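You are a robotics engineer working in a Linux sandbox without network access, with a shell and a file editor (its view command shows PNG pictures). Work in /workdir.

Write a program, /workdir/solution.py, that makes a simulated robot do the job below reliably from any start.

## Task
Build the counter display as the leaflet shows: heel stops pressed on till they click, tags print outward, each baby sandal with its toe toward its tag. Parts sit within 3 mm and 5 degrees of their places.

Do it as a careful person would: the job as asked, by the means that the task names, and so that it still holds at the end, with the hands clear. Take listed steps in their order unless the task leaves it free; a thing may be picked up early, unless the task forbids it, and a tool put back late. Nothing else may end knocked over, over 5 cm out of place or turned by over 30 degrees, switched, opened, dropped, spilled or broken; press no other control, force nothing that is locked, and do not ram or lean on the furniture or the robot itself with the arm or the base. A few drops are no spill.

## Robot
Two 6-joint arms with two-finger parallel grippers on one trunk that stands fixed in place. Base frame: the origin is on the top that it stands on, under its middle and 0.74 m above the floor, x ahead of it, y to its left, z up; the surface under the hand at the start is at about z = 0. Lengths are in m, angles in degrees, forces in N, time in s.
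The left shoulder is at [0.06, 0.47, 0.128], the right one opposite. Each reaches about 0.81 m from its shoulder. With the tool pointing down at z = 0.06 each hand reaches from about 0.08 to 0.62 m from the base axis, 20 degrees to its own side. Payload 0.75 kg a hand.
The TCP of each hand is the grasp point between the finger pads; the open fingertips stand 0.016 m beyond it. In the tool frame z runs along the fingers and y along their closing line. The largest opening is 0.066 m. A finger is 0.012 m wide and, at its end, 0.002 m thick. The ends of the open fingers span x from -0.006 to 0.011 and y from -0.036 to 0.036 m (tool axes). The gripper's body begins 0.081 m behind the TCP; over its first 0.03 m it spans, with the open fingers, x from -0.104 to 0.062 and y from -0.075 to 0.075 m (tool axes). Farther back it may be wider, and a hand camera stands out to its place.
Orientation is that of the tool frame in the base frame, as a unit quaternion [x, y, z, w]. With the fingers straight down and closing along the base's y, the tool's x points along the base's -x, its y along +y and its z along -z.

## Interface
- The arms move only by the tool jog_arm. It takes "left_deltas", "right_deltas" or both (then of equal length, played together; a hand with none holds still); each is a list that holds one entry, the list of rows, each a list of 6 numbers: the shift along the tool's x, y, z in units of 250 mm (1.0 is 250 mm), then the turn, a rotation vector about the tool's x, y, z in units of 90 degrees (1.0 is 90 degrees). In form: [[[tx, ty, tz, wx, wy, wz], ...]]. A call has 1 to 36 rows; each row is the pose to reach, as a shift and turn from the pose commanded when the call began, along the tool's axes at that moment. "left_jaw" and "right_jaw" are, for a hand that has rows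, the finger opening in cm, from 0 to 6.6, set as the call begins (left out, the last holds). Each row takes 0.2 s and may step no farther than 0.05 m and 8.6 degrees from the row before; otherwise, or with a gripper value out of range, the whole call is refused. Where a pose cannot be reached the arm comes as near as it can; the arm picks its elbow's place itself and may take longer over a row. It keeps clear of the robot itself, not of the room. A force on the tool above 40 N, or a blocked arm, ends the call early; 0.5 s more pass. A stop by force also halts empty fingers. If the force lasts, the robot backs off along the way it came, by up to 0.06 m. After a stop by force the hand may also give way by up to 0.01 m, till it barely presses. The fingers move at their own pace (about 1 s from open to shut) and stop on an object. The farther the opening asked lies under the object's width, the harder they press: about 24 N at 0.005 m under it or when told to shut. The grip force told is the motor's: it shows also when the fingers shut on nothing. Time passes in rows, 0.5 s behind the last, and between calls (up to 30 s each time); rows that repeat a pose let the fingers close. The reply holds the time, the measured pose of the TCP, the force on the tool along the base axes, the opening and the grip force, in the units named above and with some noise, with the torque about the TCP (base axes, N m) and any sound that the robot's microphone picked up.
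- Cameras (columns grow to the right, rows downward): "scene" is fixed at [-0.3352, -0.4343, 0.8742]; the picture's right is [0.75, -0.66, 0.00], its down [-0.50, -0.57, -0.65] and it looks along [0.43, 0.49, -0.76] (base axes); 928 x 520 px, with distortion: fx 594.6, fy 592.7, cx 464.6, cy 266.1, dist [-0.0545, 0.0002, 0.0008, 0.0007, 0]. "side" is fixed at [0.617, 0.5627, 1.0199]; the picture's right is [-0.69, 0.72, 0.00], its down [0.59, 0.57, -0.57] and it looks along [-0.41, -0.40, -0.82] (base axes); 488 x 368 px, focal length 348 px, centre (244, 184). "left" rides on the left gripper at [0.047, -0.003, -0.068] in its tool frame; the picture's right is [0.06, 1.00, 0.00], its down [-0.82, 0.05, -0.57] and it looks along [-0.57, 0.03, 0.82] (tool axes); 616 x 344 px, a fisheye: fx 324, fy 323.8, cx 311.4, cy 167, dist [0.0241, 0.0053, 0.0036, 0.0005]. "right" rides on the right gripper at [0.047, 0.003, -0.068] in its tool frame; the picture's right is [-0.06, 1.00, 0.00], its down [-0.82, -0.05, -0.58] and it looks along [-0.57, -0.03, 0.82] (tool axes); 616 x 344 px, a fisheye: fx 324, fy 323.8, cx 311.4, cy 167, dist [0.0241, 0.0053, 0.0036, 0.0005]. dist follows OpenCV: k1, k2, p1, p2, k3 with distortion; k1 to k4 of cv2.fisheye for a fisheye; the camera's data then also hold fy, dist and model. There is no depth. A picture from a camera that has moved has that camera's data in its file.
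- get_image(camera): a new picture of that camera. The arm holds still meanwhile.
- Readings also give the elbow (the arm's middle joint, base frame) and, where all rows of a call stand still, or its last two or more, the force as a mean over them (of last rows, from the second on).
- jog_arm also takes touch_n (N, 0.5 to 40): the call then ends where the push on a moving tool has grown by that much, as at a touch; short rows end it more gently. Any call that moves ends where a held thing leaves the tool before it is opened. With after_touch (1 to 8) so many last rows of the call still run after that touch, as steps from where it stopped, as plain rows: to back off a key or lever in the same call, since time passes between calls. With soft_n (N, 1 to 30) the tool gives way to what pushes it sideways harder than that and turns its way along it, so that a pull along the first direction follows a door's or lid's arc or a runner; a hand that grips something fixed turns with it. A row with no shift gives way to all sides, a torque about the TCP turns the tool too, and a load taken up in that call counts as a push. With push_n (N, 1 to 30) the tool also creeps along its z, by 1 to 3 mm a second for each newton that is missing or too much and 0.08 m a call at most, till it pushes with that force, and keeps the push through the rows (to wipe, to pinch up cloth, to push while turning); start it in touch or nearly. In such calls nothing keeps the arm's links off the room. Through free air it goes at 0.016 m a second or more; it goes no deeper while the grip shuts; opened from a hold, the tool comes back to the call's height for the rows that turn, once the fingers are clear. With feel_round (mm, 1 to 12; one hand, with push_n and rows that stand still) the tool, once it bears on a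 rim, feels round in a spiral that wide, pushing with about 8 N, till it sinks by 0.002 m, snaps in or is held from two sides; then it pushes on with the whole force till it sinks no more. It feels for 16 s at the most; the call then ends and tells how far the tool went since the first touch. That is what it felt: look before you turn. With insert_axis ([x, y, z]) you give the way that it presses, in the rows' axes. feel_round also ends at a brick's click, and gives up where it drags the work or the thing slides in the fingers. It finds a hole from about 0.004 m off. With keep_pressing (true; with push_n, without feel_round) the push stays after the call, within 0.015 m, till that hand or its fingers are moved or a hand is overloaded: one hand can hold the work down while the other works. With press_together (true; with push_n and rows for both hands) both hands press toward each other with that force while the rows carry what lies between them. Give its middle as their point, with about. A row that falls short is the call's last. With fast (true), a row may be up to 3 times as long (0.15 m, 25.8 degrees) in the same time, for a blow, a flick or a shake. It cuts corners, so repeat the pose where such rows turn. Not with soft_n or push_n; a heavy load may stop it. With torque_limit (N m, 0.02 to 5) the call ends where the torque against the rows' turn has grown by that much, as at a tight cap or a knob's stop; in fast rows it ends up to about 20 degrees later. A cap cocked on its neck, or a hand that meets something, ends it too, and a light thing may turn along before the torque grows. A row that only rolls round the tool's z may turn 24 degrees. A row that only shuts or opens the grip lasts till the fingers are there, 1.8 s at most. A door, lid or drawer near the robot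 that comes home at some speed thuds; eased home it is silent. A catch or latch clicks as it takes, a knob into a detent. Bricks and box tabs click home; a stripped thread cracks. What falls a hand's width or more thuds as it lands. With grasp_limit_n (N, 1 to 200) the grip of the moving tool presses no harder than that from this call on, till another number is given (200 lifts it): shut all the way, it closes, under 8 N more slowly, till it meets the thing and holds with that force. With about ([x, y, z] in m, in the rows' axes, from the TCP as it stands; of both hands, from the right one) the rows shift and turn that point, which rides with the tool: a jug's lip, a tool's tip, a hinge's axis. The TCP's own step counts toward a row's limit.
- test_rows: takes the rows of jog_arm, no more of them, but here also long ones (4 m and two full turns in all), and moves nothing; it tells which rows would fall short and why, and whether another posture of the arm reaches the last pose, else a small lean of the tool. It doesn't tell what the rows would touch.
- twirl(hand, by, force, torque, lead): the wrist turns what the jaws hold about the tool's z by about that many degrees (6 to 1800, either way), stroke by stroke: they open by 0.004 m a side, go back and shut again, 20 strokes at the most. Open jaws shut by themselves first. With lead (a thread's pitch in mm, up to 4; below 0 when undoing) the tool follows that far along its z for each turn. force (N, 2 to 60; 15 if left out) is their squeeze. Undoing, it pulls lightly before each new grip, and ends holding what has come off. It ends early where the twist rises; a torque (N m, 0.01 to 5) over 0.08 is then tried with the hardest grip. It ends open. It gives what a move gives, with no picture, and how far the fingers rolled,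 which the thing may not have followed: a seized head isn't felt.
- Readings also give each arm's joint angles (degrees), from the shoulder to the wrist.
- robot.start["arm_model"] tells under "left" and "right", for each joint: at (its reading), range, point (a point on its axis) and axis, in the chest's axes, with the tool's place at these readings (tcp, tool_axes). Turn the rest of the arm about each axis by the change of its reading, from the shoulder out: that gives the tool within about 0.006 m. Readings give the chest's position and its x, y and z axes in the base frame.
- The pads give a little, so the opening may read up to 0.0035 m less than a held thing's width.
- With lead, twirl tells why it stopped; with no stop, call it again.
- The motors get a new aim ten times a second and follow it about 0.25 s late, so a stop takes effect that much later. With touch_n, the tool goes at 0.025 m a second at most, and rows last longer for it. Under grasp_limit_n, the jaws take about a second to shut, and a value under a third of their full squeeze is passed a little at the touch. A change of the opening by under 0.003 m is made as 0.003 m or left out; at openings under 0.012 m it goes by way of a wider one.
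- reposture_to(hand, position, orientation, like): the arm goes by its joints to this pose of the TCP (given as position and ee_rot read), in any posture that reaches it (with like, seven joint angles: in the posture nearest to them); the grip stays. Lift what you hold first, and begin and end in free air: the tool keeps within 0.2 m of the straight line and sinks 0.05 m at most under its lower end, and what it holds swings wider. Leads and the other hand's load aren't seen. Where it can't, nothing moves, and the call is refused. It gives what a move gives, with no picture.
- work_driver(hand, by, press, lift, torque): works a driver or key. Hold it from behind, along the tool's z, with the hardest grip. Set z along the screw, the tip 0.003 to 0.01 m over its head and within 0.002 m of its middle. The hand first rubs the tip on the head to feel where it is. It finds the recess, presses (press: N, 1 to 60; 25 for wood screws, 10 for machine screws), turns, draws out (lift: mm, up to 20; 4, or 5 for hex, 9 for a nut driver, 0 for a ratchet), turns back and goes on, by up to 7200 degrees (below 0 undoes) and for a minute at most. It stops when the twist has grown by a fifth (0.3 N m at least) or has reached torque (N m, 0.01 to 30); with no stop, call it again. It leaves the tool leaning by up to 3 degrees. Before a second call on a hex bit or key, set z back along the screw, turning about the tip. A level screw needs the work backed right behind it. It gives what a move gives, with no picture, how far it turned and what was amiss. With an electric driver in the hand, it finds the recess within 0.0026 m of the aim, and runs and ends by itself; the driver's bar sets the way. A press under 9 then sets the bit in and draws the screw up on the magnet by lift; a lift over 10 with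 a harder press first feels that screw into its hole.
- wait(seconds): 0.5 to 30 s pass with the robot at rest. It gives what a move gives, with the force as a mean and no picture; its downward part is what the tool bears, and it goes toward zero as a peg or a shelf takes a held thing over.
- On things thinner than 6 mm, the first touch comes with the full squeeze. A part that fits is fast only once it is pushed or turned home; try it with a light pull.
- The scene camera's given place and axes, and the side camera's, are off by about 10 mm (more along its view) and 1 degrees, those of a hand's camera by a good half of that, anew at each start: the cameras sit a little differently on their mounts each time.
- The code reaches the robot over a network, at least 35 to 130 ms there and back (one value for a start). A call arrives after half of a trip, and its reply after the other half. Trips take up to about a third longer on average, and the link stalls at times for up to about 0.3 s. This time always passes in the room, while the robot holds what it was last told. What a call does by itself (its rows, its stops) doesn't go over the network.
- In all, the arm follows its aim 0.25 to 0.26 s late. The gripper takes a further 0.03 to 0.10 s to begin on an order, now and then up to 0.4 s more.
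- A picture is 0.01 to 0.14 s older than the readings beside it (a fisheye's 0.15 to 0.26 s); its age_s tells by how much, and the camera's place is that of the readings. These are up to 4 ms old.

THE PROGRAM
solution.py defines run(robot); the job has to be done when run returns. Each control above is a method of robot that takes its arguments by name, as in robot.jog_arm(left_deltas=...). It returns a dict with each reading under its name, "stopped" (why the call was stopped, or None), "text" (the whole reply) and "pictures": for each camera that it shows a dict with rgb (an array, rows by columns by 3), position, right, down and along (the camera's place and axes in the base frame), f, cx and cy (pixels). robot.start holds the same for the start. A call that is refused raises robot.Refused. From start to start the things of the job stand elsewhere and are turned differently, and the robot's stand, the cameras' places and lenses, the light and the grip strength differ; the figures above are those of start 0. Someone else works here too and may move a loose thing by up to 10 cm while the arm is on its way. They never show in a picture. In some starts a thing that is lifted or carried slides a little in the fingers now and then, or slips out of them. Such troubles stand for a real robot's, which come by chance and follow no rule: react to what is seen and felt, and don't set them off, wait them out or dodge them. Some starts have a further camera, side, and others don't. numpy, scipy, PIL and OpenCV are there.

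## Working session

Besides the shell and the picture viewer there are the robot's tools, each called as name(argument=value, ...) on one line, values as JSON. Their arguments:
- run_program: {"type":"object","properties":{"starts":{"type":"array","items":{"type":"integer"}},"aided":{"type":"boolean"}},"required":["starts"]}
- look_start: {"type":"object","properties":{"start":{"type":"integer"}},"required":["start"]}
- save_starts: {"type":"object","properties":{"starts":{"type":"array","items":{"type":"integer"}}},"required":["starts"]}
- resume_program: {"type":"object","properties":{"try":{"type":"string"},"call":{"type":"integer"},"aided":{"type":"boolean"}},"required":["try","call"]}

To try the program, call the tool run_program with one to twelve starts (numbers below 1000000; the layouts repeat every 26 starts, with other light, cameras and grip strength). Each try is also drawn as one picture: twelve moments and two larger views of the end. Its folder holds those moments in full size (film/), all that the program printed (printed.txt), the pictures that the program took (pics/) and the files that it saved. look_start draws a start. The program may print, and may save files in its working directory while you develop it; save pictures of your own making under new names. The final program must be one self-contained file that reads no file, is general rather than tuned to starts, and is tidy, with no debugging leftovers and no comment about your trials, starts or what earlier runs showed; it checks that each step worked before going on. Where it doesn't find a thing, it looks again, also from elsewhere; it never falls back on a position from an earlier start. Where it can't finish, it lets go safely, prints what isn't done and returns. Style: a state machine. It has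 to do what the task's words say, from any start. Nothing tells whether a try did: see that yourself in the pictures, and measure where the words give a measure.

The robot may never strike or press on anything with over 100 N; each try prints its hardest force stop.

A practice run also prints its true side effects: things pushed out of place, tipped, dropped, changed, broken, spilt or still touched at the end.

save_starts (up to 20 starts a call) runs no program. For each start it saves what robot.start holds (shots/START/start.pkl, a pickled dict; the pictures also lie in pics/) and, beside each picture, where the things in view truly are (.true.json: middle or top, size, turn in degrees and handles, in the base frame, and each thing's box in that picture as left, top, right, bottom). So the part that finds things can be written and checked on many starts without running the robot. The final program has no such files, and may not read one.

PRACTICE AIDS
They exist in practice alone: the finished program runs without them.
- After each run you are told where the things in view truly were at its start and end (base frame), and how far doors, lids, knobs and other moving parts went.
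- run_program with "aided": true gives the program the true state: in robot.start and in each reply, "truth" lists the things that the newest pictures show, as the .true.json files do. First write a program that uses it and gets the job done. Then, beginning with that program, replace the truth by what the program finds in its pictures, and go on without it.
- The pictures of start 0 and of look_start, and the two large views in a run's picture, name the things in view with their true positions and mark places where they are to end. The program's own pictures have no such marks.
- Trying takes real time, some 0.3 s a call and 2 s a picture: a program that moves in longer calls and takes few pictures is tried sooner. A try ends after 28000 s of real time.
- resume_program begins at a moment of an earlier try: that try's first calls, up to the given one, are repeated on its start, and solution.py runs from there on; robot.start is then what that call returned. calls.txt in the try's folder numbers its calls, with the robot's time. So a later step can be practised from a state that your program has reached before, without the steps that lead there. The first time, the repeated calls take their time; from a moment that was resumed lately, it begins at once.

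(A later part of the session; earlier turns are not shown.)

```bash
cd /workdir && cat src/h_room.py src/i_finding.py
```

```text
# ---------------------------------------------------------------- the room

LEAFLET_HALF_WIDTH, LEAFLET_HALF_DEPTH = 0.21, 0.097
PARTS_ZONE = box((-1, -1, 0), (1, 1, 0.125))
LEAFLET_ZONE = box((0.5, -1, 0), (1, 1, 0.3))


def leaflet_solids():
    """The leaning card and the room that its prop takes, in a frame on the table under their middle."""
    half = LEAFLET_HALF_WIDTH
    return placed(pose(-X * 0.101, rot_y(28.5 * DEG)), [box((0, -half, 0), (0.05, half, 0.297))]) + [
        box((x, -half, 0), (LEAFLET_HALF_DEPTH, half, top)) for x, top in ((-0.06, 0.07), (-0.01, 0.16), (0.04, 0.26))]


class Room:
    """Where the table was seen bare. Walls are taken to stand wherever the table seen so far ends."""

    def __init__(self):
        self.bare, self.seen, self.covered = np.zeros((3,) + GRID.shape[:2])
        self.back, self.left, self.right = 0.6, 0.57, -0.57
        self.leaflet = None

    def walls(self):
        return [box((self.back, -2, 0), (2, 2, 2)), box((-2, self.left, 0), (2, 2, 2)), box((-2, -2, 0), (2, self.right, 2))]

    def leaflet_solids(self):
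        return [] if self.leaflet is None else placed(self.leaflet, leaflet_solids())

    def solids(self):
        return self.walls() + (self.leaflet_solids() or [LEAFLET_ZONE])

    @staticmethod
    def is_steep(view, points):
        distance = norm(points - view.eye)
        return (distance < 0.55) & (view.eye[2] > 0.62 * distance)

    def add(self, view):
        table, clear = from_above(view, view.feature("table"), 0.0, view.depth_image(Space(view.robot_shape), 0.01))
        clear &= view.eye[2] > 0.3 * norm(GRID - view.eye)
        self.seen += clear
        self.bare += clear * table
        inner = cv2.erode(clear.astype(np.uint8), np.ones((11, 11), np.uint8)) > 0
        self.covered += inner & self.is_steep(view, GRID)
        bare = cv2.morphologyEx((self.bare > 0.7).astype(np.uint8), cv2.MORPH_OPEN, np.ones((7, 7), np.uint8))
        _, labels, stats, _ = cv2.connectedComponentsWithStats(bare)
        cells = GRID[(bare > 0) & (stats[labels, cv2.CC_STAT_AREA] > 500) & (GRID[..., 0] > 0.05)]
        if len(cells) > 500:
            x, y = np.sort(cells[:, 0]), np.sort(cells[:, 1])
            self.back, self.left, self.right = max(0.6, x[-20]), max(0.57, y[-20]), min(-0.57, y[20])

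    def find_leaflet(self, plate):
        """Fits the leaflet's footprint to the gap in the bare table beyond the plate."""
        bare = np.minimum(self.bare, 1).astype(np.float32)
        taken = ((self.seen > 0) - bare).astype(np.float32)
        ahead = GRID[..., 0] > plate[0, 3] + 0.15
        best = []
        for yaw in np.arange(-20, 21, 2) * DEG:
            inner = stencil(LEAFLET_HALF_DEPTH, LEAFLET_HALF_WIDTH, yaw, 66)
            ring = stencil(LEAFLET_HALF_DEPTH + 0.016, LEAFLET_HALF_WIDTH + 0.016, yaw, 66) - inner
            rim = inner - stencil(LEAFLET_HALF_DEPTH - 0.016, LEAFLET_HALF_WIDTH - 0.016, yaw, 66)
            score = (cv2.filter2D(bare, -1, ring - 2 * inner) + 0.3 * cv2.filter2D(taken, -1, rim)) / ring.sum() * ahead
            at = np.unravel_index(np.argmax(score), score.shape)
            best.append((score[at], pose(GRID[at], rot_z(yaw))))
        score, T = max(best, key=lambda entry: entry[0])
        self.leaflet = T if score > 0.5 else None
        return score

    def wanted(self, plate):
        """Spots on the table where a part could lie, and what a further view of each is worth."""
        spots, covered = GRID[::6, ::6].reshape(-1, 3), self.covered[::6, ::6].ravel()
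        keep = ((spots[:, 0] > -0.03) & (spots[:, 0] < self.back + 0.02) & (spots[:, 1] < self.left + 0.02)
                & (spots[:, 1] > self.right - 0.02))
        taken = TRUNK + placed(plate, PLATE_SOLIDS[:1]) + self.leaflet_solids()
        keep &= Space(taken).distances(spots + Z * 0.01).min(0) > 0.015
        return spots[keep], np.array([1.0, 0.35, 0.05, 0.0])[np.minimum(covered[keep], 3).astype(int)]


def lookouts(arm):
    """Joint angles from which an arm could look down from high above the table."""
    views = []
    for bearing in np.arange(-45, 121, 15) * DEG:
        for radius, z, tilt in ((0.2, 0.28, 15), (0.2, 0.22, 40), (0.3, 0.28, 15), (0.4, 0.28, 15), (0.36, 0.3, 0), (0.45, 0.32, -15)):
            for roll in (0, -60, 60) if bearing < 20 * DEG else (0,):
                q = arm.joints(perch(arm, bearing, radius, z, tilt * DEG) @ pose(turn=rot_z(roll * DEG)))
                if q is not None:
                    views.append(q)
    return views


def shown(arm, q, spots, space):
    """Which spots a picture from these joint angles would show well."""
    view = arm.preview(q)
    uv = view.project(spots[:, None] + 0.02 * np.array([X, -X, Y, -Y, 2 * Z]))
    return view.is_clear(uv).all(1) & Room.is_steep(view, spots) & ~space.hides(view.eye, spots + Z * 0.01)


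# ---------------------------------------------------------------- finding the parts

LEVELS = (0.007, 0.016, 0.028)
PAINTS = ("wood", "red", "green", "blue", "black")
ROUGHLY_ON_TABLE = spread([8 * MM, 8 * MM, 0.7 * MM], np.array([0.1, 0.1, 10]) * DEG)


class Thing:
    """A part and where it is believed to be. Its seat is its place in the display, once it is there."""

    def __init__(self, kind, T):
        self.kind, self.T, self.seat, self.evidence, self.failed_grips = kind, T, None, 0.0, []
        self.is_judged = self.has_clicked = False

    def solids(self):
        return placed(self.T, self.kind.solids)

    def middle(self):
        return apply(self.T, self.kind.solids[0].T[:3, 3]) if self.kind.family != "sandal" else apply(self.T, Z * 0.02)

    def weigh_mark(self, view, occluders):
        """Adds what a view tells about the part's front and back; tells whether that turned it round."""
        if self.kind.has_mark:
            self.evidence += self.kind.mark(view, self.T, occluders)
        turned = self.evidence < 0
        if turned:
            self.T, self.evidence = self.T @ pose(turn=rot_z(np.pi)), -self.evidence
        return turned


def space_of(things, more=()):
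    return Space([solid for thing in things for solid in thing.solids()] + list(more))


def body_points(kind):
    """Points well inside a part's solids that show its main paint."""
    corners = np.array(list(itertools.product((-0.5, 0.5), (-0.5, 0.5), (-0.7, -0.25, 0.25, 0.7))))
    if kind.family == "sandal":
        return np.vstack([((a + b) / 2)[4:-4] for a, b in kind.ribbons[:-3]])
    return apply(kind.solids[0].T, corners * kind.solids[0].half)


def paint_share(kind, T, views, occluders):
    """How much of a part at this pose shows its paint, and how much of it is in view."""
    points, painted, seen = apply(T, body_points(kind)), 0.0, 0
    for view in views:
        uv = view.project(points)
        clear = view.is_clear(uv) & ~(occluders + view.robot_shape).hides(view.eye, points)
        painted, seen = painted + view.sample(view.feature(kind.paint), uv)[clear].sum(), seen + clear.sum()
    return painted / max(seen, 1), seen / len(points)


def best_views(views, place, occluders, count):
    """The views that show a place nearest and least hidden."""
    points, ranks = place + 0.02 * np.array([X, -X, Y, -Y, Z]), []
    for view in views:
        clear = view.is_clear(view.project(points))
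        if clear.any():
            clear &= ~(occluders + view.robot_shape).hides(view.eye, points)
        ranks.append(clear.mean() ** 2 / norm(place - view.eye))
    return [views[k] for k in np.argsort(ranks)[::-1][:count] if ranks[k] > 0.3]


class PaintMaps:
    """For each paint and level over the table, the share of the views that see this paint there."""

    def __init__(self, views, hiding):
        self.maps = np.zeros((len(LEVELS),) + GRID.shape[:2] + (len(PAINTS),), np.float32)
        self.weight = np.zeros((len(LEVELS),) + GRID.shape[:2], np.float32)
        for view in views:
            depth = view.depth_image(hiding + view.robot_shape, 2 * MM)
            distance = norm(GRID - view.eye)
            worth = (view.eye[2] > 0.3 * distance) / np.maximum(distance, 0.2) ** 2
            paints = np.dstack([view.feature(paint) for paint in PAINTS])
            for k, z in enumerate(LEVELS):
                image, clear = from_above(view, paints, z, depth)
                self.maps[k] += image * (clear * worth)[..., None]
                self.weight[k] += clear * worth
        self.maps /= self.weight[..., None] + 1e-6
        self.weight = (self.weight > 0).astype(np.float32)

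    def guesses(self, kind, rest, count):
        """The poses at which a part in this rest fits the maps best."""
        size = int(max(norm(apply(rest @ s.T, s.half * [1, 1, k])[:2]) for s in kind.solids for k in (1, -1)) / CELL) + 6
        cells = np.stack(np.meshgrid(*[np.arange(-size, size + 1) * CELL] * 2, [0.0], indexing="ij"), -1).reshape(-1, 3)
        upright = rest[2, 2] > 0.9
        yaws = [0.0] if kind.is_round and upright else np.arange(0, 180 if kind.has_mark and upright else 360, 10) * DEG
        scores = []
        for yaw in yaws:
            space = Space(placed(pose(turn=rot_z(yaw)) @ rest, kind.solids))
            terms = {1: [0, 0], -1: [0, 0]}
            for k, z in enumerate(LEVELS):
                distances = space.distances(cells + Z * z)
                for paint in set(kind.paints()):
                    inside = ramp(distances[np.array(kind.paints()) == paint].min(0), 1.5 * MM, -1.5 * MM)
                    ring = ramp(abs(distances.min(0) - 0.009), 0.006, 0.003)
                    for sign, kernel in ((1, inside), (-1, ring)) if inside.sum() > 2 else ():
                        kernel = kernel.reshape(2 * size + 1, -1).astype(np.float32)
                        terms[sign][0] += cv2.filter2D(self.maps[k, ..., PAINTS.index(paint)], -1, kernel)
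                        terms[sign][1] += 0.8 * cv2.filter2D(self.weight[k], -1, kernel) + 0.2 * kernel.sum()
            scores.append(sum(sign * total / area for sign, (total, area) in terms.items()))
        best, turn = np.max(scores, 0), np.argmax(scores, 0)
        peaks = np.argwhere((best >= cv2.dilate(best, np.ones((5, 5)))) & (best > 0.12))
        peaks = sorted(map(tuple, peaks), key=lambda at: -best[at])[:count]
        return [pose(GRID[at], rot_z(yaws[turn[at]])) @ rest for at in peaks]


def merit(kind, fit):
    return (fit.matched - kind.least_support * fit.expected) / (fit.expected + 15)


def is_still_there(thing, views, occluders):
    """Whether the views show the part where it is believed to be, or cannot tell; follows a loose one that has shifted a little."""
    kind, near = thing.kind, best_views(views, thing.middle(), occluders, 3)
    painted, in_view = paint_share(kind, thing.T, near, occluders)
    if in_view < 0.7:
        return True
    fit = fit_outline(near, kind.outline, thing.T, ROUGHLY_ON_TABLE, (4, 2, 2), occluders)
    note("   still", kind.name, "%.0f/%.0f paint %.2f view %.1f" % (fit.matched, fit.expected, painted, in_view), difference(fit.T, thing.T) / np.repeat([MM, DEG], 3))  # dev
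    if thing.seat is not None:
        return painted > kind.least_paint / 3 or support(fit) > 0.4
    if merit(kind, fit) > 0 and norm(fit.T[:3, 3] - thing.T[:3, 3]) > 3 * MM:
        thing.T = fit.T
    return support(fit) > 0.7 * kind.least_support and painted > kind.least_paint / 2


def find_parts(views, wanted, known, fixed, fallen=False):
    """Seeks parts of the wanted kinds (a list with repeats) among the known things and fixed solids."""
    found, wanted = [], list(wanted)
    maps = PaintMaps(views, space_of(known, fixed))
    for family in ("shelf", "sandal", "post", "tag", "stop"):
        occluders, options = space_of(known + found, fixed), []
        for kind in dict.fromkeys(kind for kind in wanted if kind.family == family):
            count = 16 if family == "post" else 3 + 2 * wanted.count(kind)
            for T in (T for rest in kind.rests[:None if fallen else 1] for T in maps.guesses(kind, rest, count)):
                for start in [T] + [T @ pose(turn=rot_z(np.pi))] * (family == "sandal"):
                    thing = Thing(kind, start)
                    near = best_views(views, thing.middle(), occluders, 5)
                    if near and occluders.gap(apply(start, body_points(kind))) > -2 * MM and paint_share(kind, start, near, occluders)[0] > kind.least_paint / 2:
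                        thing.T = fit_outline(near, kind.outline, start, ROUGHLY_ON_TABLE, (8, 5, 3, 2), occluders).T
                        options.append((thing, near))
        while options:
            occluders, rated = space_of(known + found, fixed), []
            for thing, near in options:
                if thing.kind in wanted and occluders.gap(apply(thing.T, body_points(thing.kind))) > 0:
                    fit = fit_outline(near, thing.kind.outline, thing.T, ROUGHLY_ON_TABLE, (2,), occluders)
                    thing.T, painted = fit.T, paint_share(thing.kind, fit.T, near, occluders)[0]
                    rated.append((merit(thing.kind, fit) * (painted > thing.kind.least_paint), thing, near))
            rated.sort(key=lambda entry: -entry[0])
            if not rated or rated[0][0] <= 0:
                break
            _, thing, near = rated[0]
            found.append(thing)
            wanted.remove(thing.kind)
            options = [entry[1:] for entry in rated[1:]]
    for thing in found:
        occluders = space_of([other for other in known + found if other is not thing], fixed)
        for view in views:
            thing.weigh_mark(view, occluders + view.robot_shape)
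    return found
```

```bash
cd /workdir && cat src/j_planning.py dev/recorder.py build.py
```

```text
# ---------------------------------------------------------------- planning grips and moves

PAD_MIDDLE = 0.0025
HOVER = 0.025
RELAY_COST = 5.0
TURNS = np.array([pose(turn=rot_z(angle * DEG)) for angle in range(0, 360, 15)])
TIP_SKIN = FINGER_SKIN[FINGER_SKIN[:, 2] > -0.01] * [1, 0, 1]

# A grip is the tool's pose in the part's frame. A berth is where an arm holds a part with it at the start
# or end of a move, with the opening that the fingers have room for and how far they go straight up.
Grip = namedtuple("Grip", "T width cost")
Berth = namedtuple("Berth", "arm grip part opening rise cost")
Move = namedtuple("Move", "thing pick place seat cost")


class Seat:
    """A place in the display, given on the plate or on the part in another seat."""

    def __init__(self, kind, column, place, base=None):
        self.kind, self.column, self.place, self.base, self.thing = kind, column, pose(place), base, None
        self.name = f"{kind.name} in the {('left', 'middle', 'right')[column]} column"

    def pose(self, plate):
        return (plate if self.base is None else self.base.pose(plate)) @ self.place

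    def is_done(self):
        return self.thing is not None and (self.kind is not STOP or self.thing.has_clicked)


def leaflet_steps():
    """The seats, step by step as the leaflet has them."""
    posts = [Seat(POSTS[c], c, (x, y, PLATE_TOP)) for c, y in enumerate(COLUMNS) for x in PEG_ROWS]
    shelves = [Seat(SHELF, c, (np.mean(PEG_ROWS), y, PLATE_TOP + POSTS[c].length)) for c, y in enumerate(COLUMNS)]
    stops = [Seat(STOP, c, (SHELF.pin, 0, SHELF.thickness), shelf) for c, shelf in enumerate(shelves)]
    tags = [Seat(TAGS[c], c, (SLOT_ROW, y, PLATE_TOP - Tag.engage)) for c, y in enumerate(COLUMNS)]
    sandals = [Seat(SANDALS[c], c, (-0.008, 0, SHELF.thickness), shelf) for c, shelf in enumerate(shelves)]
    return [posts, shelves, stops, tags, sandals]


def is_upright(T):
    return T[2, 2] > 0.9


def part_skin(kind, step=0.012):
    return np.vstack([skin(solid, step) for solid in kind.solids])


def straddles():
    """Tool poses in a shelf's frame with one open fingertip on the heel stop and the other on the shelf.

    The pin lies behind the rear post, so a push on the stop alone would lever the shelf off the front post."""
    lean, result = np.arcsin(STOP.length / (FULL_OPENING + 2 * MM)), []
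    for tilt, flip in itertools.product(range(-40, 41, 10), (0, np.pi)):
        R = rot_y(-lean) @ rot_x(tilt * DEG) @ rot_z(np.pi / 2) @ DOWN @ rot_z(flip)
        tip = np.array([0.003 - 0.005 * np.sign(round(R[2, 0], 3)), np.sign(R[0, 1]) * FULL_OPENING / 2, FINGERTIP])
        result.append((pose((SHELF.pin, 0, SHELF.thickness + STOP.length) - R @ tip, R), tip, (tilt / 35) ** 2))
    return result


def grips(kind, T):
    """The grips that suit a part lying at this pose, with the fingertips clear of what it rests on."""
    ground, result = apply(T, part_skin(kind))[:, 2].min(), []
    flips = (0,) if kind.is_round else (0, np.pi)
    rolls = (0, np.pi) if kind.is_round and not is_upright(T) else (0,)
    for pinch, flip, roll in itertools.product(kind.pinches, flips, rolls):
        for tilt in pinch.tilts:
            G = pose(pinch.point, rot_z(pinch.turn + roll) @ rot_y(tilt * DEG) @ DOWN @ rot_z(flip)) @ pose((-PAD_MIDDLE, 0, -pinch.depth))
            W = T @ G
            if W[2, 2] < -0.45 and abs(W[2, 1]) < 0.2:
                back = max(0, (kind.floor - apply(G, TIP_SKIN)[:, 2].min()) / -G[2, 2], (ground + 1.5 * MM - apply(W, TIP_SKIN)[:, 2].min()) / -W[2, 2])
                if pinch.depth + back < 0.02:
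                    result.append(Grip(G @ pose(-Z * back), pinch.width, pinch.cost + (tilt / 35) ** 2))
    return result


class Planner:
    """Plans how one part gets to a seat: at once, or by way of a free spot on the table."""

    def __init__(self, arms, thing, others, fixed, plate, ahead=()):
        """fixed maps each arm to the solids that it must keep clear of, apart from the parts and the plate.
        ahead are the parts as they will stand in the display by the time that this one is needed."""
        self.arms, self.thing, self.kind, self.fixed, self.plate = arms, thing, thing.kind, fixed, plate
        self.present, self.others = others, others + list(ahead)
        self.grips = [grip._replace(cost=grip.cost + 3 * sum(np.allclose(grip.T, T, atol=0.002) for T in thing.failed_grips))
                      for grip in grips(self.kind, thing.T)]
        self.skin = part_skin(self.kind)

    def spaces(self, arm, T):
        """What the fingers and what the rest of the arm must avoid, by a part at this pose."""
        under = apply(T, self.skin)
        under = under[under[:, 2] < under[:, 2].min() + 2 * MM]
        groups = [other.solids() for other in (self.present if T is self.thing.T else self.others)] + [placed(self.plate, PLATE_SOLIDS)]
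        beside_it = [solids for solids in groups if under[0, 2] < 0.005 or Space(solids).gap(under) > 2 * MM]
        return Space(sum(beside_it, self.fixed[arm])), Space(sum(groups, self.fixed[arm] + [TABLE]))

    def rise(self, grip, T, picking):
        if not picking:
            return self.kind.engage + HOVER
        return apply(T, self.skin)[:, 2].max() - apply(T @ grip.T, FINGER_SKIN)[:, 2].min() + HOVER

    def strains(self, arm, grip, poses, rise):
        tools = poses @ grip.T
        return np.maximum(arm.strain(tools), arm.strain(shifted(tools, Z * (rise + 0.012))))

    def berth(self, arm, grip, poses, picking, spaces):
        """The best of these poses of the part for the grip, or None."""
        rise, best = self.rise(grip, poses[0], picking), None
        strains = self.strains(arm, grip, poses, rise)
        for k in np.argsort(strains):
            if strains[k] >= (np.inf if best is None else best.cost):
                break
            tools = [shifted(poses[k] @ grip.T, Z * height) for height in (0, rise / 2, rise)]
            body = Router(arm, spaces[1], 0.0)
            room = min(body.body_gap(arm.solve(tool), 0.03) for tool in tools)
            for slack in (0.007, 0.004, 0.0022) if room > 0.005 else ():
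                opening = min(FULL_OPENING, grip.width + 2 * slack)
                gap = spaces[0].gap(np.vstack([apply(tool, fingers_skin(opening)) for tool in tools]), 0.012)
                cost = strains[k] + 4 * ramp(room, 0.025, 0.0) ** 2 + 5 * ramp(gap, 0.01, 0.0) ** 3 + 4 * ramp(slack, 0.007, 0.001) ** 2
                if gap > 0.5 * MM and (best is None or cost < best.cost):
                    best = Berth(arm, grip, poses[k], opening, rise, cost)
        return best

    def turned(self, T):
        return T @ TURNS if self.kind.is_round and is_upright(T) else T[None]

    def berths(self, grips, seat=None):
        """For every arm and grip, a bound on the cost and a function that gives the berth: at a seat, or where the part lies."""
        T, picking, table = self.thing.T if seat is None else seat.pose(self.plate), seat is None, {}
        poses = self.turned(T)
        for arm in self.arms:
            spaces = self.spaces(arm, T)
            for k, grip in enumerate(grips):
                bound = self.strains(arm, grip, poses, self.rise(grip, T, picking)).min()
                if bound < np.inf:
                    table[arm, k] = bound + grip.cost / 2, cache(partial(self.berth, arm, grip, poses, picking, spaces))
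        return table

    def direct(self, seat, limit=np.inf):
        picks, places, best = self.berths(self.grips), self.berths(self.grips, seat), None
        for key in sorted((key for key in picks if key in places), key=lambda key: picks[key][0] + places[key][0]):
            if picks[key][0] + places[key][0] >= limit:
                break
            pick = picks[key][1]()
            place = pick and places[key][1]()
            if place and pick.cost + place.cost + pick.grip.cost < limit:
                limit = pick.cost + place.cost + pick.grip.cost
                best = Move(self.thing, pick, place, seat, limit)
        return best

    def best_berths(self, count, seat=None):
        found = []
        for bound, berth in sorted(self.berths(self.grips if seat is None else grips(self.kind, pose()), seat).values(), key=lambda entry: entry[0]):
            if len(found) >= count and bound > found[count - 1].cost + found[count - 1].grip.cost / 2:
                break
            found = sorted(filter(None, found + [berth()]), key=lambda b: b.cost + b.grip.cost / 2)
        return found[:count]

    def spots(self):
        """Upright poses of the part on the free table, and a cost for crowded and for outlying ones."""
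        space = space_of(self.others, self.fixed[self.arms[0]] + placed(self.plate, PLATE_SOLIDS))
        cells = GRID[::3, ::3].reshape(-1, 3)
        cells = cells[(cells[:, 0] > 0.04) & (cells[:, 0] < 0.6) & (abs(cells[:, 1]) < 0.55)]
        free = np.minimum(space.distances(cells + Z * 0.008).min(0), space.distances(cells + Z * 0.07).min(0))
        lookup = cKDTree(cells)
        poses = np.array([pose(cell) for cell in cells[free > 0.03]])
        if not self.kind.is_round:
            poses = (poses[:, None] @ TURNS).reshape(-1, 4, 4)
        foot = np.unique(np.round(part_skin(self.kind, 0.03) * [1, 1, 0], 3), axis=0)
        apart, nearest = lookup.query(foot @ poses[:, :3, :3].transpose(0, 2, 1) + poses[:, None, :3, 3])
        room = (free[nearest] - apart).min(1)
        cost = 3 * ramp(room, 0.04, 0.005) ** 2 + 0.5 * norm(poses[:, :3, 3] - self.plate[:3, 3])
        return poses[room > 0.012], cost[room > 0.012]

    def relay(self, seat, limit=np.inf, picks=None):
        """A move to a spot from which the part can then be brought to the seat."""
        picks = picks or self.best_berths(5)
        places = self.best_berths(4, seat) if picks else []
        if not places:
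            return None
        spots, crowding = self.spots()
        turns = TURNS[::2] if self.kind.is_round else TURNS[:1]

        def bounds(berth, picking):
            strains = self.strains(berth.arm, berth.grip, spots[:, None] @ turns, self.rise(berth.grip, pose(), picking))
            return strains.min(1) + berth.cost + berth.grip.cost / 2
        downs, ups = np.array([bounds(b, False) for b in picks]), np.array([bounds(b, True) for b in places])
        totals = downs[:, None] + ups[None] + crowding + RELAY_COST
        best, tries = None, 0
        while totals.min() < limit and tries < (150 if best is None else 25):
            i, j, k = np.unravel_index(np.argmin(totals), totals.shape)
            pick, place, tries = picks[i], places[j], tries + 1
            totals[i, j, (norm(spots[:, :3, 3] - spots[k, :3, 3]) < 0.02) & (spots[:, :3, 0] @ spots[k, :3, 0] > 0.9)] = np.inf
            totals[:, :, k] += 0.3
            down = self.berth(pick.arm, pick.grip, self.turned(spots[k]), False, self.spaces(pick.arm, spots[k]))
            up = down and self.berth(place.arm, place.grip, self.turned(spots[k]), True, self.spaces(place.arm, spots[k]))
            cost = up and sum(b.cost + b.grip.cost / 4 for b in (pick, down, up, place)) + crowding[k] + RELAY_COST
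            if up and cost < limit:
                best, limit = Move(self.thing, pick, down, None, cost), cost
        return best

    def onward(self, held, seat, aside):
        """A move for the part as it now lies in the fingers: to the seat if that suits, or else onto the table."""
        T = seat.pose(self.plate)
        if not aside and apply(held.grip.T, TIP_SKIN)[:, 2].min() > self.kind.floor - 2.5 * MM:
            place = self.berth(held.arm, held.grip, self.turned(T), False, self.spaces(held.arm, T))
            if place is not None:
                return Move(self.thing, held, place, seat, place.cost)
        return self.relay(seat, picks=[held])


import pickle, traceback, time as _time, os, re, copy
np.set_printoptions(precision=1, suppress=True, linewidth=200)
RESUME=None;STOP_AFTER=None;VERBOSE=False
def show(T): return '(%.1f %.1f %.1f | %s)'%(*(T[:3,3]*1e3),' '.join('%.1f'%a for a in Rotation.from_matrix(T[:3,:3]).as_euler('xyz',True)))
class Recorder:
    def __init__(s, robot):
        s.robot=robot; s.Refused=robot.Refused; s.start=robot.start; s.log=[('start',{},s.slim(robot.start))]; s.extra={'views':[],'shapes':[],'fits':[]}; s.t=0; s.notes=open('notes.txt','w'); s.count=0; s.base=0
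    def slim(s, r):
        r=dict(r); r['pictures']={k:{a:b for a,b in p.items() if a!='rgb'} for k,p in r.get('pictures',{}).items()}; return r
    def __getattr__(s, name):
        f=getattr(s.robot,name)
        def call(**k):
            r=f(**k); s.log.append((name,k,s.slim(r))); s.t=r.get('t',s.t)
            if r.get('stopped') or heard(r): note('  !',name,r.get('stopped'),heard(r))
            return r
        return call
    def save(s): pickle.dump((s.log,s.extra),open('log.pkl','wb'))
def heard(r): return ' '.join(l for l in r.get('text','').splitlines() if re.search('sound|heard|click|thud',l))
def note(*a): print('%d t%.0f'%(len(REC.log)-1+REC.base,REC.t),*a,file=REC.notes,flush=True)
def note_view(v):
    v.index=len(REC.extra['views']);REC.extra['views'].append((len(REC.log)-1,v.arm.name,v.q,''));REC.extra['shapes'].append([tuple(s) for s in v.robot_shape])
def note_fit(label,view,outline,fit,T0,local=False):
    d=difference(fit.T,T0)
    if local: d=np.r_[d[:3]@T0[:3,:3],d[3:]@T0[:3,:3]]
    note('  %s v%d %.0f/%.0f'%(label,view.index,fit.matched,fit.expected),d/np.repeat([MM,DEG],3))
    REC.extra['fits'].append((label,view.index,view.project(apply(fit.T,np.vstack([e.points for e in outline(apply(inverse(fit.T),view.eye))])))))
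def note_move(m,seat):
    tl=lambda b:round(np.degrees(np.arccos(min(1,-(b.part@b.grip.T)[2,2]))))
    note('MOVE',m.thing.kind.name,show(m.thing.T),'->',seat.name if m.seat else 'relay '+show(m.place.part),m.pick.arm.name,'tilt',tl(m.pick),tl(m.place),'open %.0f'%(m.pick.opening*1e3),'cost %.1f %.1f'%(m.pick.cost,m.place.cost))
KINDS={k.name:k for k in POSTS+[SHELF,STOP]+TAGS+SANDALS}
class Pk(pickle.Pickler):
    def persistent_id(s,o):
        if isinstance(o,Kind): return o.name
        if o is REC: return 'REC'
        if isinstance(o,type) and o.__name__ in globals() and globals()[o.__name__] is o and o.__module__==Job.__module__: return 'class '+o.__name__
class Un(pickle.Unpickler):
    def persistent_load(s,k): return REC if k=='REC' else globals()[k[6:]] if k.startswith('class ') else KINDS[k]
def checkpoint(job):
    os.makedirs('cp',exist_ok=True);keep=job.views;job.views=[]
    try: Pk(open('cp/%d.pkl'%(len(REC.log)-1+REC.base),'wb')).dump(job)
    finally: job.views=keep
    REC.extra.update(plate=job.plate,faults={a.name:a.fault for a in job.arms},leaflet=job.room.leaflet,things=[(t.kind.name,t.T) for t in job.things])
    REC.save()
    if STOP_AFTER is not None and sum(s.is_done() for s in job.seats)>=STOP_AFTER: raise KeyboardInterrupt
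_init=Job.__init__
def _restore(job,robot):
    if RESUME is None: return _init(job,robot)
    old=Un(open('/workdir/runs/%s/cp/%d.pkl'%RESUME,'rb')).load();REC.base=RESUME[1]
    job.__dict__.update(old.__dict__)
Job.__init__=_restore
_run=run
def run(robot):
    global REC
    REC=Recorder(robot)
    try: _run(REC)
    except KeyboardInterrupt: pass
    except Exception: traceback.print_exc(file=__import__('sys').stdout);note(traceback.format_exc())
    note('END cpu %.0f'%_time.process_time());REC.save()
"""build.py dev [K=V | file.py ...] | final"""
import glob,sys,re,base64,zlib
mode=sys.argv[1] if len(sys.argv)>1 else 'dev'
s=''.join(open(f).read() for f in sorted(glob.glob('/workdir/src/[a-z]_*.py')))
if mode=='final': s=''.join(l for l in s.splitlines(True) if not l.rstrip().endswith('# dev'))
else: s+='\n\n'+open('/workdir/dev/recorder.py').read()+'\n'+'\n'.join(open(a).read() if a.endswith('.py') else a for a in sys.argv[2:])
open('/workdir/solution.py','w').write(s.rstrip('\n')+'\n')
compile(s,'solution.py','exec');print(len(s.splitlines()),'lines')
```

```bash
cd /workdir && sed -n 1,260p src/z_job.py
```

```text
# ---------------------------------------------------------------- the job

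SEEN_BEFORE = spread([4 * MM, 4 * MM, 1.2 * MM], np.array([0.25, 0.25, 4]) * DEG)
IN_DISPLAY = spread([1.5 * MM, 1.5 * MM, 1.2 * MM], np.array([0.15, 0.15, 0.4]) * DEG)
JUST_PLACED = spread([3 * MM, 3 * MM, 3 * MM], np.array([1, 2, 3]) * DEG)
ENTRY_SHIFTS = 1.2 * MM * np.array([0 * X, 0 * X, X, -X, Y, -Y])
LIGHT_GRIP, FULL_GRIP = 1.0, 200.0
MOST_TROUBLES, MOST_STATES = 16, 700


class Job:
    """The state machine: each state is a method that returns the next one."""

    def __init__(self, robot):
        self.arms = [Arm(robot, name) for name in ("left", "right")]
        self.calibration, self.room, self.steps = Calibration(self.arms), Room(), leaflet_steps()
        self.seats = sum(self.steps, [])
        self.things, self.views, self.parked = [], [], set()
        self.plate = self.seat = self.move = self.hold = self.goal = self.spot = None
        self.arm, self.entries, self.troubles, self.is_in_doubt = self.arms[0], 0, 0, False

    # ------------------------------------------------------------ what is where

    def other(self, arm):
        return self.arms[arm is self.arms[0]]

    def parking(self, arm):
        return arm.joints(perch(arm, 12 * DEG, 0.28, 0.28))

    def furniture(self):
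        return TRUNK + self.room.solids()

    def missing(self):
        kinds = [seat.kind for seat in self.seats]
        for thing in self.things:
            kinds.remove(thing.kind)
        return kinds

    def space(self, arm, without=None):
        """Everything that an arm could run into."""
        other = self.other(arm)
        return space_of([thing for thing in self.things if thing is not without],
                        self.furniture() + link_solids(other.frames(other.q)) + [TABLE]
                        + ([] if self.plate is None else placed(self.plate, PLATE_SOLIDS)))

    def occluders(self, view, *without):
        return space_of([thing for thing in self.things if thing not in without], view.robot_shape + self.room.leaflet_solids())

    def planner(self, thing, others=None, ahead=()):
        fixed = {arm: self.furniture() + link_solids(self.other(arm).frames(self.parking(self.other(arm)))) for arm in self.arms}
        return Planner(self.arms, thing, [other for other in others or self.things if other is not thing], fixed, self.plate, ahead)

    def unseat(self, thing):
        if thing.seat is not None:
            thing.seat.thing, thing.seat = None, None

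    # ------------------------------------------------------------ getting about

    def high_router(self, arm):
        """Routes that stay above any part, seen or not."""
        return Router(arm, self.space(arm) + [PARTS_ZONE], arm.opening)

    def go_high(self, arm, q):
        """Takes an empty hand to these joint angles over the top of everything; tells whether there was a way."""
        router, path = self.high_router(arm), []
        if router.gap(arm.q) < 0.01:
            ways = Router(arm, self.space(arm), arm.opening).ways_out(arm.q)
            path = min(ways, key=lambda way: (-min(router.gap(way[-1]), 0.025), len(way)))[1:]
        rest = router.route(path[-1] if path else arm.q, q)
        if rest is not None:
            self.parked.discard(arm)
            self.arm = arm
            arm.follow(path + rest, FULL_OPENING if not path else None)
        return rest is not None

    def park(self, arm):
        if arm not in self.parked and not self.go_high(arm, self.parking(arm)):
            raise Trouble(f"the {arm.name} arm finds no way to its parking place")
        self.parked.add(arm)

    def go_to(self, arm, T, opening, shunned=()):
        """Takes an empty hand to a pose among the parts, with the other arm out of the way."""
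        self.park(self.other(arm))
        self.parked.discard(arm)
        self.arm, q = arm, arm.joints(T)
        for more in (shunned, ()) if q is not None else ():
            path = Router(arm, self.space(arm) + more, max(arm.opening, opening)).route(arm.q, q)
            if path is not None:
                return arm.follow(path, opening)
        raise Trouble(f"the {arm.name} arm finds no way there")

    # ------------------------------------------------------------ looking

    def look(self, arm):
        view, other = arm.look(), self.other(arm)
        view.robot_shape = TRUNK + link_solids(other.frames(other.q)) + link_solids(arm.frames(arm.q))[:2]
        note_view(view)  # dev
        return view

    def sight_plate(self, arm):
        view = self.look(arm)
        self.views.append(view)
        if sum(s.arm is arm and not s.of_plate for s in self.calibration.sightings) < 3:
            self.calibration.see_fingers(view)
        seen = self.calibration.see_plate(view, Space(view.robot_shape))
        self.plate = self.calibration.plate
        return seen

    def lookout(self, arm, options, centre, radius):
        """Goes to the option that best shows what is still unseen within a circle; tells whether one was worth it."""
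        spots, worth = self.room.wanted(self.plate)
        worth = worth * np.where(spots[:, 1] * arm.chain.side < 0.1, 1.0, 0.2) * (norm(spots - centre) < radius)
        router, hiding = self.high_router(arm), space_of([thing for thing in self.things if thing.seat], TRUNK + self.room.leaflet_solids())
        gains = [(worth @ shown(arm, q, spots, hiding)) / (1 + 0.15 * abs(q - arm.q).max()) for q in options]
        for k in np.argsort(gains)[::-1]:
            if gains[k] > 12 and router.gap(options[k]) > 0.025 and self.go_high(arm, options[k]):
                del options[k]
                return True
        return False

    def confirm(self, thing, view, prior=SEEN_BEFORE):
        """Corrects a part's pose by a close view; tells whether the part is there."""
        occluders = self.occluders(view, thing) + placed(self.plate, PLATE_SOLIDS[:1])
        fit = best_fit(view, thing.kind.outline, [thing.T], prior, 16, occluders, thing.kind.roughness)
        note_fit("confirm", view, thing.kind.outline, fit, thing.T)  # dev
        there = merit(thing.kind, fit) > 0 and paint_share(thing.kind, fit.T, [view], occluders)[0] > thing.kind.least_paint / 2
        if there:
            thing.T = fit.T
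        return there

    def is_holding(self):
        return self.hold is not None and self.arm.opening > self.move.pick.grip.width - 0.007

    def see_hold(self, view):
        """Measures how the part lies in the fingers."""
        thing, (shift, turn) = self.move.thing, self.move.thing.kind.play
        prior = spread([3 * MM, shift, 3 * MM], [turn, 4 * DEG, turn], view.tool[:3, :3])
        outline, roughness = in_frame(thing.kind, self.hold), thing.kind.roughness
        fit = best_fit(view, outline, [view.tool], prior, 24, roughness=roughness)
        if support(fit) < 0.75:
            starts = [view.tool @ pose((x * 0.004, 0, z * 0.004), rot_y(a * 7 * DEG)) for x, z, a in np.r_[np.eye(3), -np.eye(3)]]
            fit = best_fit(view, outline, [view.tool] + starts, prior, 24, roughness=roughness)
        note_fit("hold", view, outline, fit, view.tool, True)  # dev
        if not self.is_holding():
            raise Trouble(f"the {thing.kind.name} has left the fingers")
        if support(fit) > 0.35:
            self.hold = inverse(view.tool) @ fit.T @ self.hold
        thing.T = view.tool @ self.hold

    def see_seat(self, view, seat):
        """Where a seat is, as this view shows it."""
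        outline, T, base = plate_outline, self.plate, None
        if seat.base is not None:
            outline, T, base = SHELF.outline_with_pin if seat.kind is STOP else SHELF.outline, seat.base.pose(self.plate), seat.base.thing
        fit = best_fit(view, outline, [T], IN_DISPLAY, 12, self.occluders(view, base))
        note_fit("seat", view, outline, fit, T)  # dev
        if fit.expected > 30 and support(fit) < 0.3:
            raise Trouble(f"the place for the {seat.name} does not look as it should")
        return (fit.T if fit.matched > 10 and support(fit) > 0.45 else T) @ seat.place

    def verify(self, seat, view):
        """Checks in a view that a part sits in its seat; a part that lies off it is to be placed again."""
        thing, T = seat.thing, self.see_seat(view, seat)
        kind, occluders = thing.kind, self.occluders(view, thing) + placed(self.plate, PLATE_SOLIDS[:1])
        fit = best_fit(view, kind.outline, [T @ slip for slip in kind.slips], JUST_PLACED, 12, occluders, kind.roughness)
        note_fit("verify " + kind.name, view, kind.outline, fit, T)  # dev
        painted, in_view = paint_share(kind, fit.T, [view], occluders)
        if in_view > 0.4 and painted < kind.least_paint / 3 and support(fit) < 0.4:
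            raise Trouble(f"the {seat.name} is not there")
        if fit.matched > 12 and merit(kind, fit) > 0 and not is_within(fit.T, T, *kind.leeway):
            print(f"The {seat.name} sits badly and is placed again.")
            thing.T = fit.T
            self.unseat(thing)

    # ------------------------------------------------------------ states: getting to know the table

    def calibrate(self):
        for arm in self.arms:
            self.park(self.other(arm))
            for bearing, radius, z, tilt in ((62, 0.36, 0.3, 0), (64, 0.48, 0.28, -10), (45, 0.36, 0.3, 0), (75, 0.4, 0.3, 0)):
                q = arm.joints(perch(arm, bearing * DEG, radius, z, tilt * DEG))
                if q is not None and self.go_high(arm, q) and self.sight_plate(arm):
                    break
            else:
                raise Trouble("the plate is not in sight")
            for q in in_order(arm.aim, self.calibration.best_viewpoints(arm, self.high_router(arm), 6)):
                if self.go_high(arm, q):
                    self.sight_plate(arm)
            for view in self.views:
                view.refresh()
                if view.arm is arm:
                    self.room.add(view)
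            options = lookouts(arm)
            for _ in range(10):
                self.room.find_leaflet(self.plate)
                if not self.lookout(arm, options, np.zeros(3), np.inf):
                    break
                self.sight_plate(arm)
                self.room.add(self.views[-1])
        self.room.find_leaflet(self.plate)
        return self.take_stock

    def take_stock(self):
        for view in self.views:
            view.refresh()
        fixed = TRUNK + self.room.leaflet_solids() + placed(self.plate, PLATE_SOLIDS[:1])
        self.things += find_parts(self.views, self.missing(), self.things, fixed)
        note("stock", "missing", [k.name for k in self.missing()], "plate", show(self.plate), len(self.views))  # dev
        return self.choose

    def search(self):
        """Looks over the table afresh, in ever wider circles round the trouble spot, until every part is accounted for."""
        self.views, self.is_in_doubt = [], False
        self.room.covered[:] = 0
        for radius in (0.15, 0.35, np.inf):
            for arm in sorted(self.arms, key=lambda arm: norm(arm.chain.shoulder - self.spot)):
                options, before = lookouts(arm), len(self.views)
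                self.park(self.other(arm))
                while len(self.views) < before + 8 and self.lookout(arm, options, self.spot, radius):
                    self.views.append(self.look(arm))
                    self.room.add(self.views[-1])
                if len(self.views) > before and self.review():
                    return self.choose
        return self.choose

    def review(self):
        """Brings the plate and the parts up to date by the newest views; tells whether all parts are known."""
        self.follow_plate()
        fixed = TRUNK + self.room.leaflet_solids() + placed(self.plate, PLATE_SOLIDS[:1])
        for thing in list(self.things):
            if not is_still_there(thing, self.views, space_of([other for other in self.things if other is not thing], fixed)):
                note("gone", thing.kind.name, show(thing.T))  # dev
                self.unseat(thing)
                self.things.remove(thing)
        if self.missing():
            found = find_parts(self.views, self.missing(), self.things, fixed, fallen=True)
            note("found", [(t.kind.name, show(t.T)) for t in found])  # dev
            self.things += found
        return not self.missing()

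    def follow_plate(self):
        """Takes the display along if the views show that its plate has been moved."""
        for view in best_views(self.views, self.plate[:3, 3], Space(TRUNK), 1):
            occluders = self.occluders(view)
            fit = best_fit(view, plate_outline, [self.plate], SEEN_BEFORE, 12, occluders)
            if support(fit) < 0.5:
                fit = best_fit(view, plate_outline, [self.plate] + plate_guesses(view)[:8], SEEN_BEFORE, 20, Space(view.robot_shape))
            note_fit("plate", view, plate_outline, fit, self.plate)  # dev
            if fit.matched > 50 and support(fit) > 0.5 and not is_within(fit.T, self.plate, 2.5 * MM, DEG):
                self.plate = pose(fit.T[:3, 3] * [1, 1, 0], rot_z(heading(fit.T)))
                for seat in self.seats:
                    if seat.thing is not None:
                        seat.thing.T = seat.pose(self.plate)

    # ------------------------------------------------------------ states: moving one part

    def choose(self):
        checkpoint(self)  # dev
        self.move, self.entries = None, 0
        if self.troubles >= MOST_TROUBLES:
```

```bash
cd /workdir && sed -n 260,500p src/z_job.py
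```

```text
        if self.troubles >= MOST_TROUBLES:
            return self.finish
        if self.is_in_doubt:
            return self.search
        step = next((step for step in self.steps if not all(seat.is_done() for seat in step)), None)
        if step is None:
            return self.inspect
        for self.seat in step:
            if self.seat.thing is not None and not self.seat.is_done():
                return self.press_home
        for self.seat in self.seats[self.seats.index(step[-1]) + 1:]:
            self.move = self.early_move(self.seat)
            if self.move is not None:
                return self.approach
        for self.seat in (seat for seat in step if seat.thing is None):
            self.move = self.best_move(self.seat)
            if self.move is not None:
                return self.approach
        self.spot = self.plate[:3, 3]
        raise Trouble(f"no {self.seat.kind.family} can be found and gripped")

    def loose(self, kind):
        return [thing for thing in self.things if thing.kind is kind and thing.seat is None]

    def best_move(self, seat):
        planners, best = [self.planner(thing) for thing in self.loose(seat.kind)], None
        for plan in (Planner.direct, Planner.relay):
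            for planner in planners if plan is Planner.direct or best is None or best.cost > RELAY_COST + 2 else ():
                best = plan(planner, seat, np.inf if best is None else best.cost) or best
        return best

    def early_move(self, seat):
        """A move that fetches a part for a later seat from where the display would wall it in, or None."""
        step = next(k for k, step in enumerate(self.steps) if seat in step)
        earlier = sum(self.steps[:step], [])
        ahead = [Thing(other.kind, other.pose(self.plate)) for other in earlier if other.thing is None]
        staying = [thing for thing in self.things if thing.seat or all(thing.kind is not other.kind for other in earlier)]
        for thing in self.loose(seat.kind):
            if not thing.is_judged and norm(thing.middle() - self.plate[:3, 3]) < 0.33:
                thing.is_judged = True
                later = min((berth.cost for berth in self.planner(thing, staying + ahead).best_berths(1)), default=np.inf)
                move = later > 5 and self.planner(thing, ahead=ahead).relay(seat, later + RELAY_COST)
                if move:
                    return move
        return None

    def approach(self):
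        note_move(self.move, self.seat)  # dev
        thing, pick = self.move.thing, self.move.pick
        was, self.spot = thing.T, thing.middle()
        leeway = cylinder(0.16, 0, apply(was, part_skin(thing.kind))[:, 2].max(), *self.spot[:2])
        self.go_to(pick.arm, shifted(pick.part @ pick.grip.T, Z * pick.rise), pick.opening, [leeway])
        view = self.look(pick.arm)
        if not self.confirm(thing, view, SEEN_BEFORE if was[2, 3] < PLATE_TOP + 0.01 else JUST_PLACED):
            self.things.remove(thing)
            raise Trouble(f"the {thing.kind.name} is not where it was")
        if thing.weigh_mark(view, self.occluders(view, thing)) or not is_within(thing.T, was, 0.006, 6 * DEG):
            return self.choose
        self.move = self.move._replace(pick=pick._replace(part=thing.T @ inverse(was) @ pick.part))
        return self.grasp

    def grasp(self):
        thing, pick = self.move.thing, self.move.pick
        arm, T = pick.arm, pick.part @ pick.grip.T
        thing.failed_grips.append(pick.grip.T)
        for height in sorted({pick.rise - HOVER + 0.012, pick.rise - HOVER + 0.003, 0.006, 0.0}, reverse=True):
            arm.glide(shifted(T, Z * height))
            note("  down %.0f" % (height / MM), difference(arm.tool(), shifted(T, Z * height))[:3] / MM, arm.bearing)  # dev
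            if arm.bearing > 14 and arm.tool()[2, 3] > T[2, 3] + 0.004:
                raise Trouble(f"the fingers met something on their way down to the {thing.kind.name}")
        arm.set_jaw(0, grasp_limit_n=FULL_GRIP)
        note("  grip", arm.opening, arm.squeeze, difference(arm.tool(), T)[:3] / MM)  # dev
        if abs(arm.opening - pick.grip.width) > 0.007:
            raise Trouble(f"the fingers missed the {thing.kind.name}")
        ideal = inverse(pick.grip.T)
        self.hold = nudged(ideal, difference(inverse(arm.tool()) @ pick.part, ideal) * [1, 0, 1, 0, 1, 0])
        arm.glide(shifted(T, Z * pick.rise), touching=True)
        return self.carry

    def held(self):
        """The berth in which the part is now in the hand."""
        pick = self.move.pick
        return pick._replace(grip=pick.grip._replace(T=inverse(self.hold)))

    def carry(self):
        """Takes the part to just over its place, by the way that it really lies in the fingers."""
        thing, arm = self.move.thing, self.arm
        view = self.look(arm)
        self.see_hold(view)
        if not is_within(inverse(self.hold), self.move.place.grip.T, 0.004, 5 * DEG):
            self.move = self.planner(thing).onward(self.held(), self.seat, self.move.seat is None) or self.move
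            note_move(self.move, self.seat)  # dev
        place = self.move.place
        above = shifted(place.part @ inverse(self.hold), Z * place.rise)
        if is_within(arm.tool(), above, 0.02, 5 * DEG):
            self.goal, self.spot = place.part, place.part[:3, 3]
            if self.move.seat is not None:
                self.goal = self.see_seat(view, self.seat) @ inverse(self.seat.pose(self.plate)) @ place.part
            return self.set_down
        q = arm.joints(above)
        path = q is not None and Router(arm, self.space(arm, thing), arm.opening, apply(self.hold, part_skin(thing.kind))).route(arm.q, q)
        if not path:
            raise Trouble(f"there is no way to carry the {thing.kind.name}")
        arm.follow(path, stride=0.03)
        if thing.kind is STOP and self.move.seat is not None:
            arm.set_jaw(0, grasp_limit_n=LIGHT_GRIP)
        return self.carry

    def set_down(self):
        """Lowers the part onto its place. A heel stop is held so lightly that it gives way before the shelf does."""
        kind, arm, seated = self.move.thing.kind, self.arm, self.move.seat is not None
        T, engage, level = self.goal @ inverse(self.hold), kind.engage * seated, self.goal[2, 3]
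        arm.line_up(shifted(T, Z * engage + ENTRY_SHIFTS[self.entries]), self.hold[:3, 3], 0.5 * MM if seated else 3 * MM)
        arm.sink(self.hold[:3, 3], level + (engage - 0.0045 if engage else -0.0005))
        if engage and kind is STOP:
            self.see_hold(self.look(arm))
        elif engage and (arm.tool() @ self.hold)[2, 3] < level + engage - 0.0025:
            arm.glide(shifted(T, -Z * 0.002), 0.004, touching=True)
        height = (arm.tool() @ self.hold)[2, 3] - level
        note("  set", difference(arm.tool() @ self.hold, self.goal) / np.repeat([MM, DEG], 3), arm.reply[arm.name + "_force"], arm.squeeze)  # dev
        if not engage or height < (0.0065 if kind is STOP else 0.0035):
            return self.let_go
        self.entries += 1
        if self.entries == len(ENTRY_SHIFTS):
            raise Trouble(f"the {self.seat.name} does not go in")
        arm.glide(shifted(T, Z * self.move.place.rise), touching=True)
        return self.carry

    def let_go(self):
        thing, arm, place = self.move.thing, self.arm, self.move.place
        arm.glide(arm.tool(), touching=True)
        arm.set_jaw(place.opening, grasp_limit_n=FULL_GRIP)
        thing.T, thing.failed_grips, self.hold = self.goal, [], None
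        if self.move.seat is not None:
            thing.T, thing.seat, self.seat.thing = self.seat.pose(self.plate), self.seat, thing
        arm.rise(self.planner(thing).rise(place.grip, self.goal, True))
        return self.check

    def check(self):
        thing, view = self.move.thing, self.look(self.arm)
        if thing.seat is not None:
            self.verify(thing.seat, view)
        elif not self.confirm(thing, view):
            raise Trouble(f"the {thing.kind.name} did not stay where it was put")
        return self.choose

    def press_home(self):
        """Presses a heel stop until it clicks, rocking the hand's weight from the shelf over onto the stop."""
        shelf, stop = self.seat.base.pose(self.plate), self.seat.thing
        self.spot, options = stop.middle(), []
        for arm, (T, tip, cost) in itertools.product(self.arms, straddles()):
            tools = np.array([shelf @ T, shifted(shelf @ T, Z * (HOVER + 0.012))])
            cost += arm.strain(tools).max() + (arm is not self.arm)
            if cost < np.inf:
                room = Router(arm, self.planner(stop).spaces(arm, shelf)[1], 0.0).body_gap(arm.solve(tools[0]), 0.03)
                options += [(cost + 4 * ramp(room, 0.025, 0.0) ** 2, arm, T, tip)] * bool(room > 0.005)
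        if not options:
            raise Trouble(f"neither hand reaches the {self.seat.name}")
        _, arm, T, tip = min(options, key=lambda option: option[0])
        note("PRESS", arm.name, show(T), _)  # dev
        self.go_to(arm, shifted(shelf @ T, Z * HOVER), FULL_OPENING)
        T = self.see_seat(self.look(arm), self.seat) @ inverse(self.seat.place) @ T
        clicks = arm.clicks
        arm.line_up(T, tip, MM)
        arm.sink(tip, apply(T, tip)[2] - MM)
        for _ in range(8):
            if arm.clicks == clicks and arm.bearing < 33:
                arm.bear_down(tip, 5.0, shelf[:3, 1] * 0.25 * DEG)
                note("  press", difference(arm.tool(), T) / np.repeat([MM, DEG], 3), arm.reply[arm.name + "_force"], arm.reply[arm.name + "_torque"], arm.opening)  # dev
        stop.has_clicked = arm.clicks > clicks
        arm.glide(arm.tool(), touching=True)
        arm.rise(HOVER + 0.01)
        view = self.look(arm)
        self.verify(self.seat, view)
        self.verify(self.seat.base, view)
        if not stop.has_clicked:
            raise Trouble(f"the {self.seat.name} did not click")
        return self.choose

    # ------------------------------------------------------------ states: trouble and the end

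    def recover(self):
        """Frees the hand, puts aside what it holds, and has the table looked over."""
        arm, self.is_in_doubt = self.arm, True
        if not self.is_holding():
            if self.hold is not None:
                self.spot = arm.tool()[:3, 3] * [1, 1, 0]
                self.things.remove(self.move.thing)
            self.hold = None
            arm.set_jaw(max(arm.opening, self.move.pick.opening if self.move else 0.0), grasp_limit_n=FULL_GRIP)
        arm.rise(0.04 if arm.tool()[2, 3] < 0.2 else 0.0)
        arm.reset_aim()
        if self.hold is not None:
            held, self.entries = self.held(), 0
            self.move = self.planner(self.move.thing).onward(held, self.seat, True) or self.move._replace(place=held, seat=None)
            return self.carry
        return self.choose if self.things else self.calibrate

    def inspect(self):
        """Looks the finished display over from above."""
        self.views, self.spot = [], self.plate[:3, 3]
        spots = np.array([seat.thing.middle() for seat in self.seats[-6:]])
        for arm in (self.arm, self.other(self.arm)):
            self.park(self.other(arm))
            options = sorted(lookouts(arm), key=lambda q: norm(arm.camera(q)[:3, 3] - spots.mean(0)) - shown(arm, q, spots, Space(TRUNK)).sum())
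            if any(self.high_router(arm).gap(q) > 0.025 and self.go_high(arm, q) for q in options):
                self.views.append(self.look(arm))
        if not self.review():
            raise Trouble("a part has left its place")
        return self.finish

    def finish(self):
        for arm in self.arms:
            self.park(arm)
        return None

    def report(self):
        undone = [seat.name for seat in self.seats if not seat.is_done()]
        print("Not done: " + "; ".join(undone) + "." if undone else "The display is built.")


def run(robot):
    job = Job(robot)
    state = job.calibrate
    state = job.choose if RESUME else state  # dev
    for _ in range(MOST_STATES):
        try:
            state = state()
        except (Trouble, robot.Refused) as trouble:
            print(f"Trouble: {trouble}.")
            note("TROUBLE", trouble)  # dev
            job.troubles += 1
            state = job.recover if job.troubles < MOST_TROUBLES + 4 else None
        if state is None:
            break
    job.report()
```

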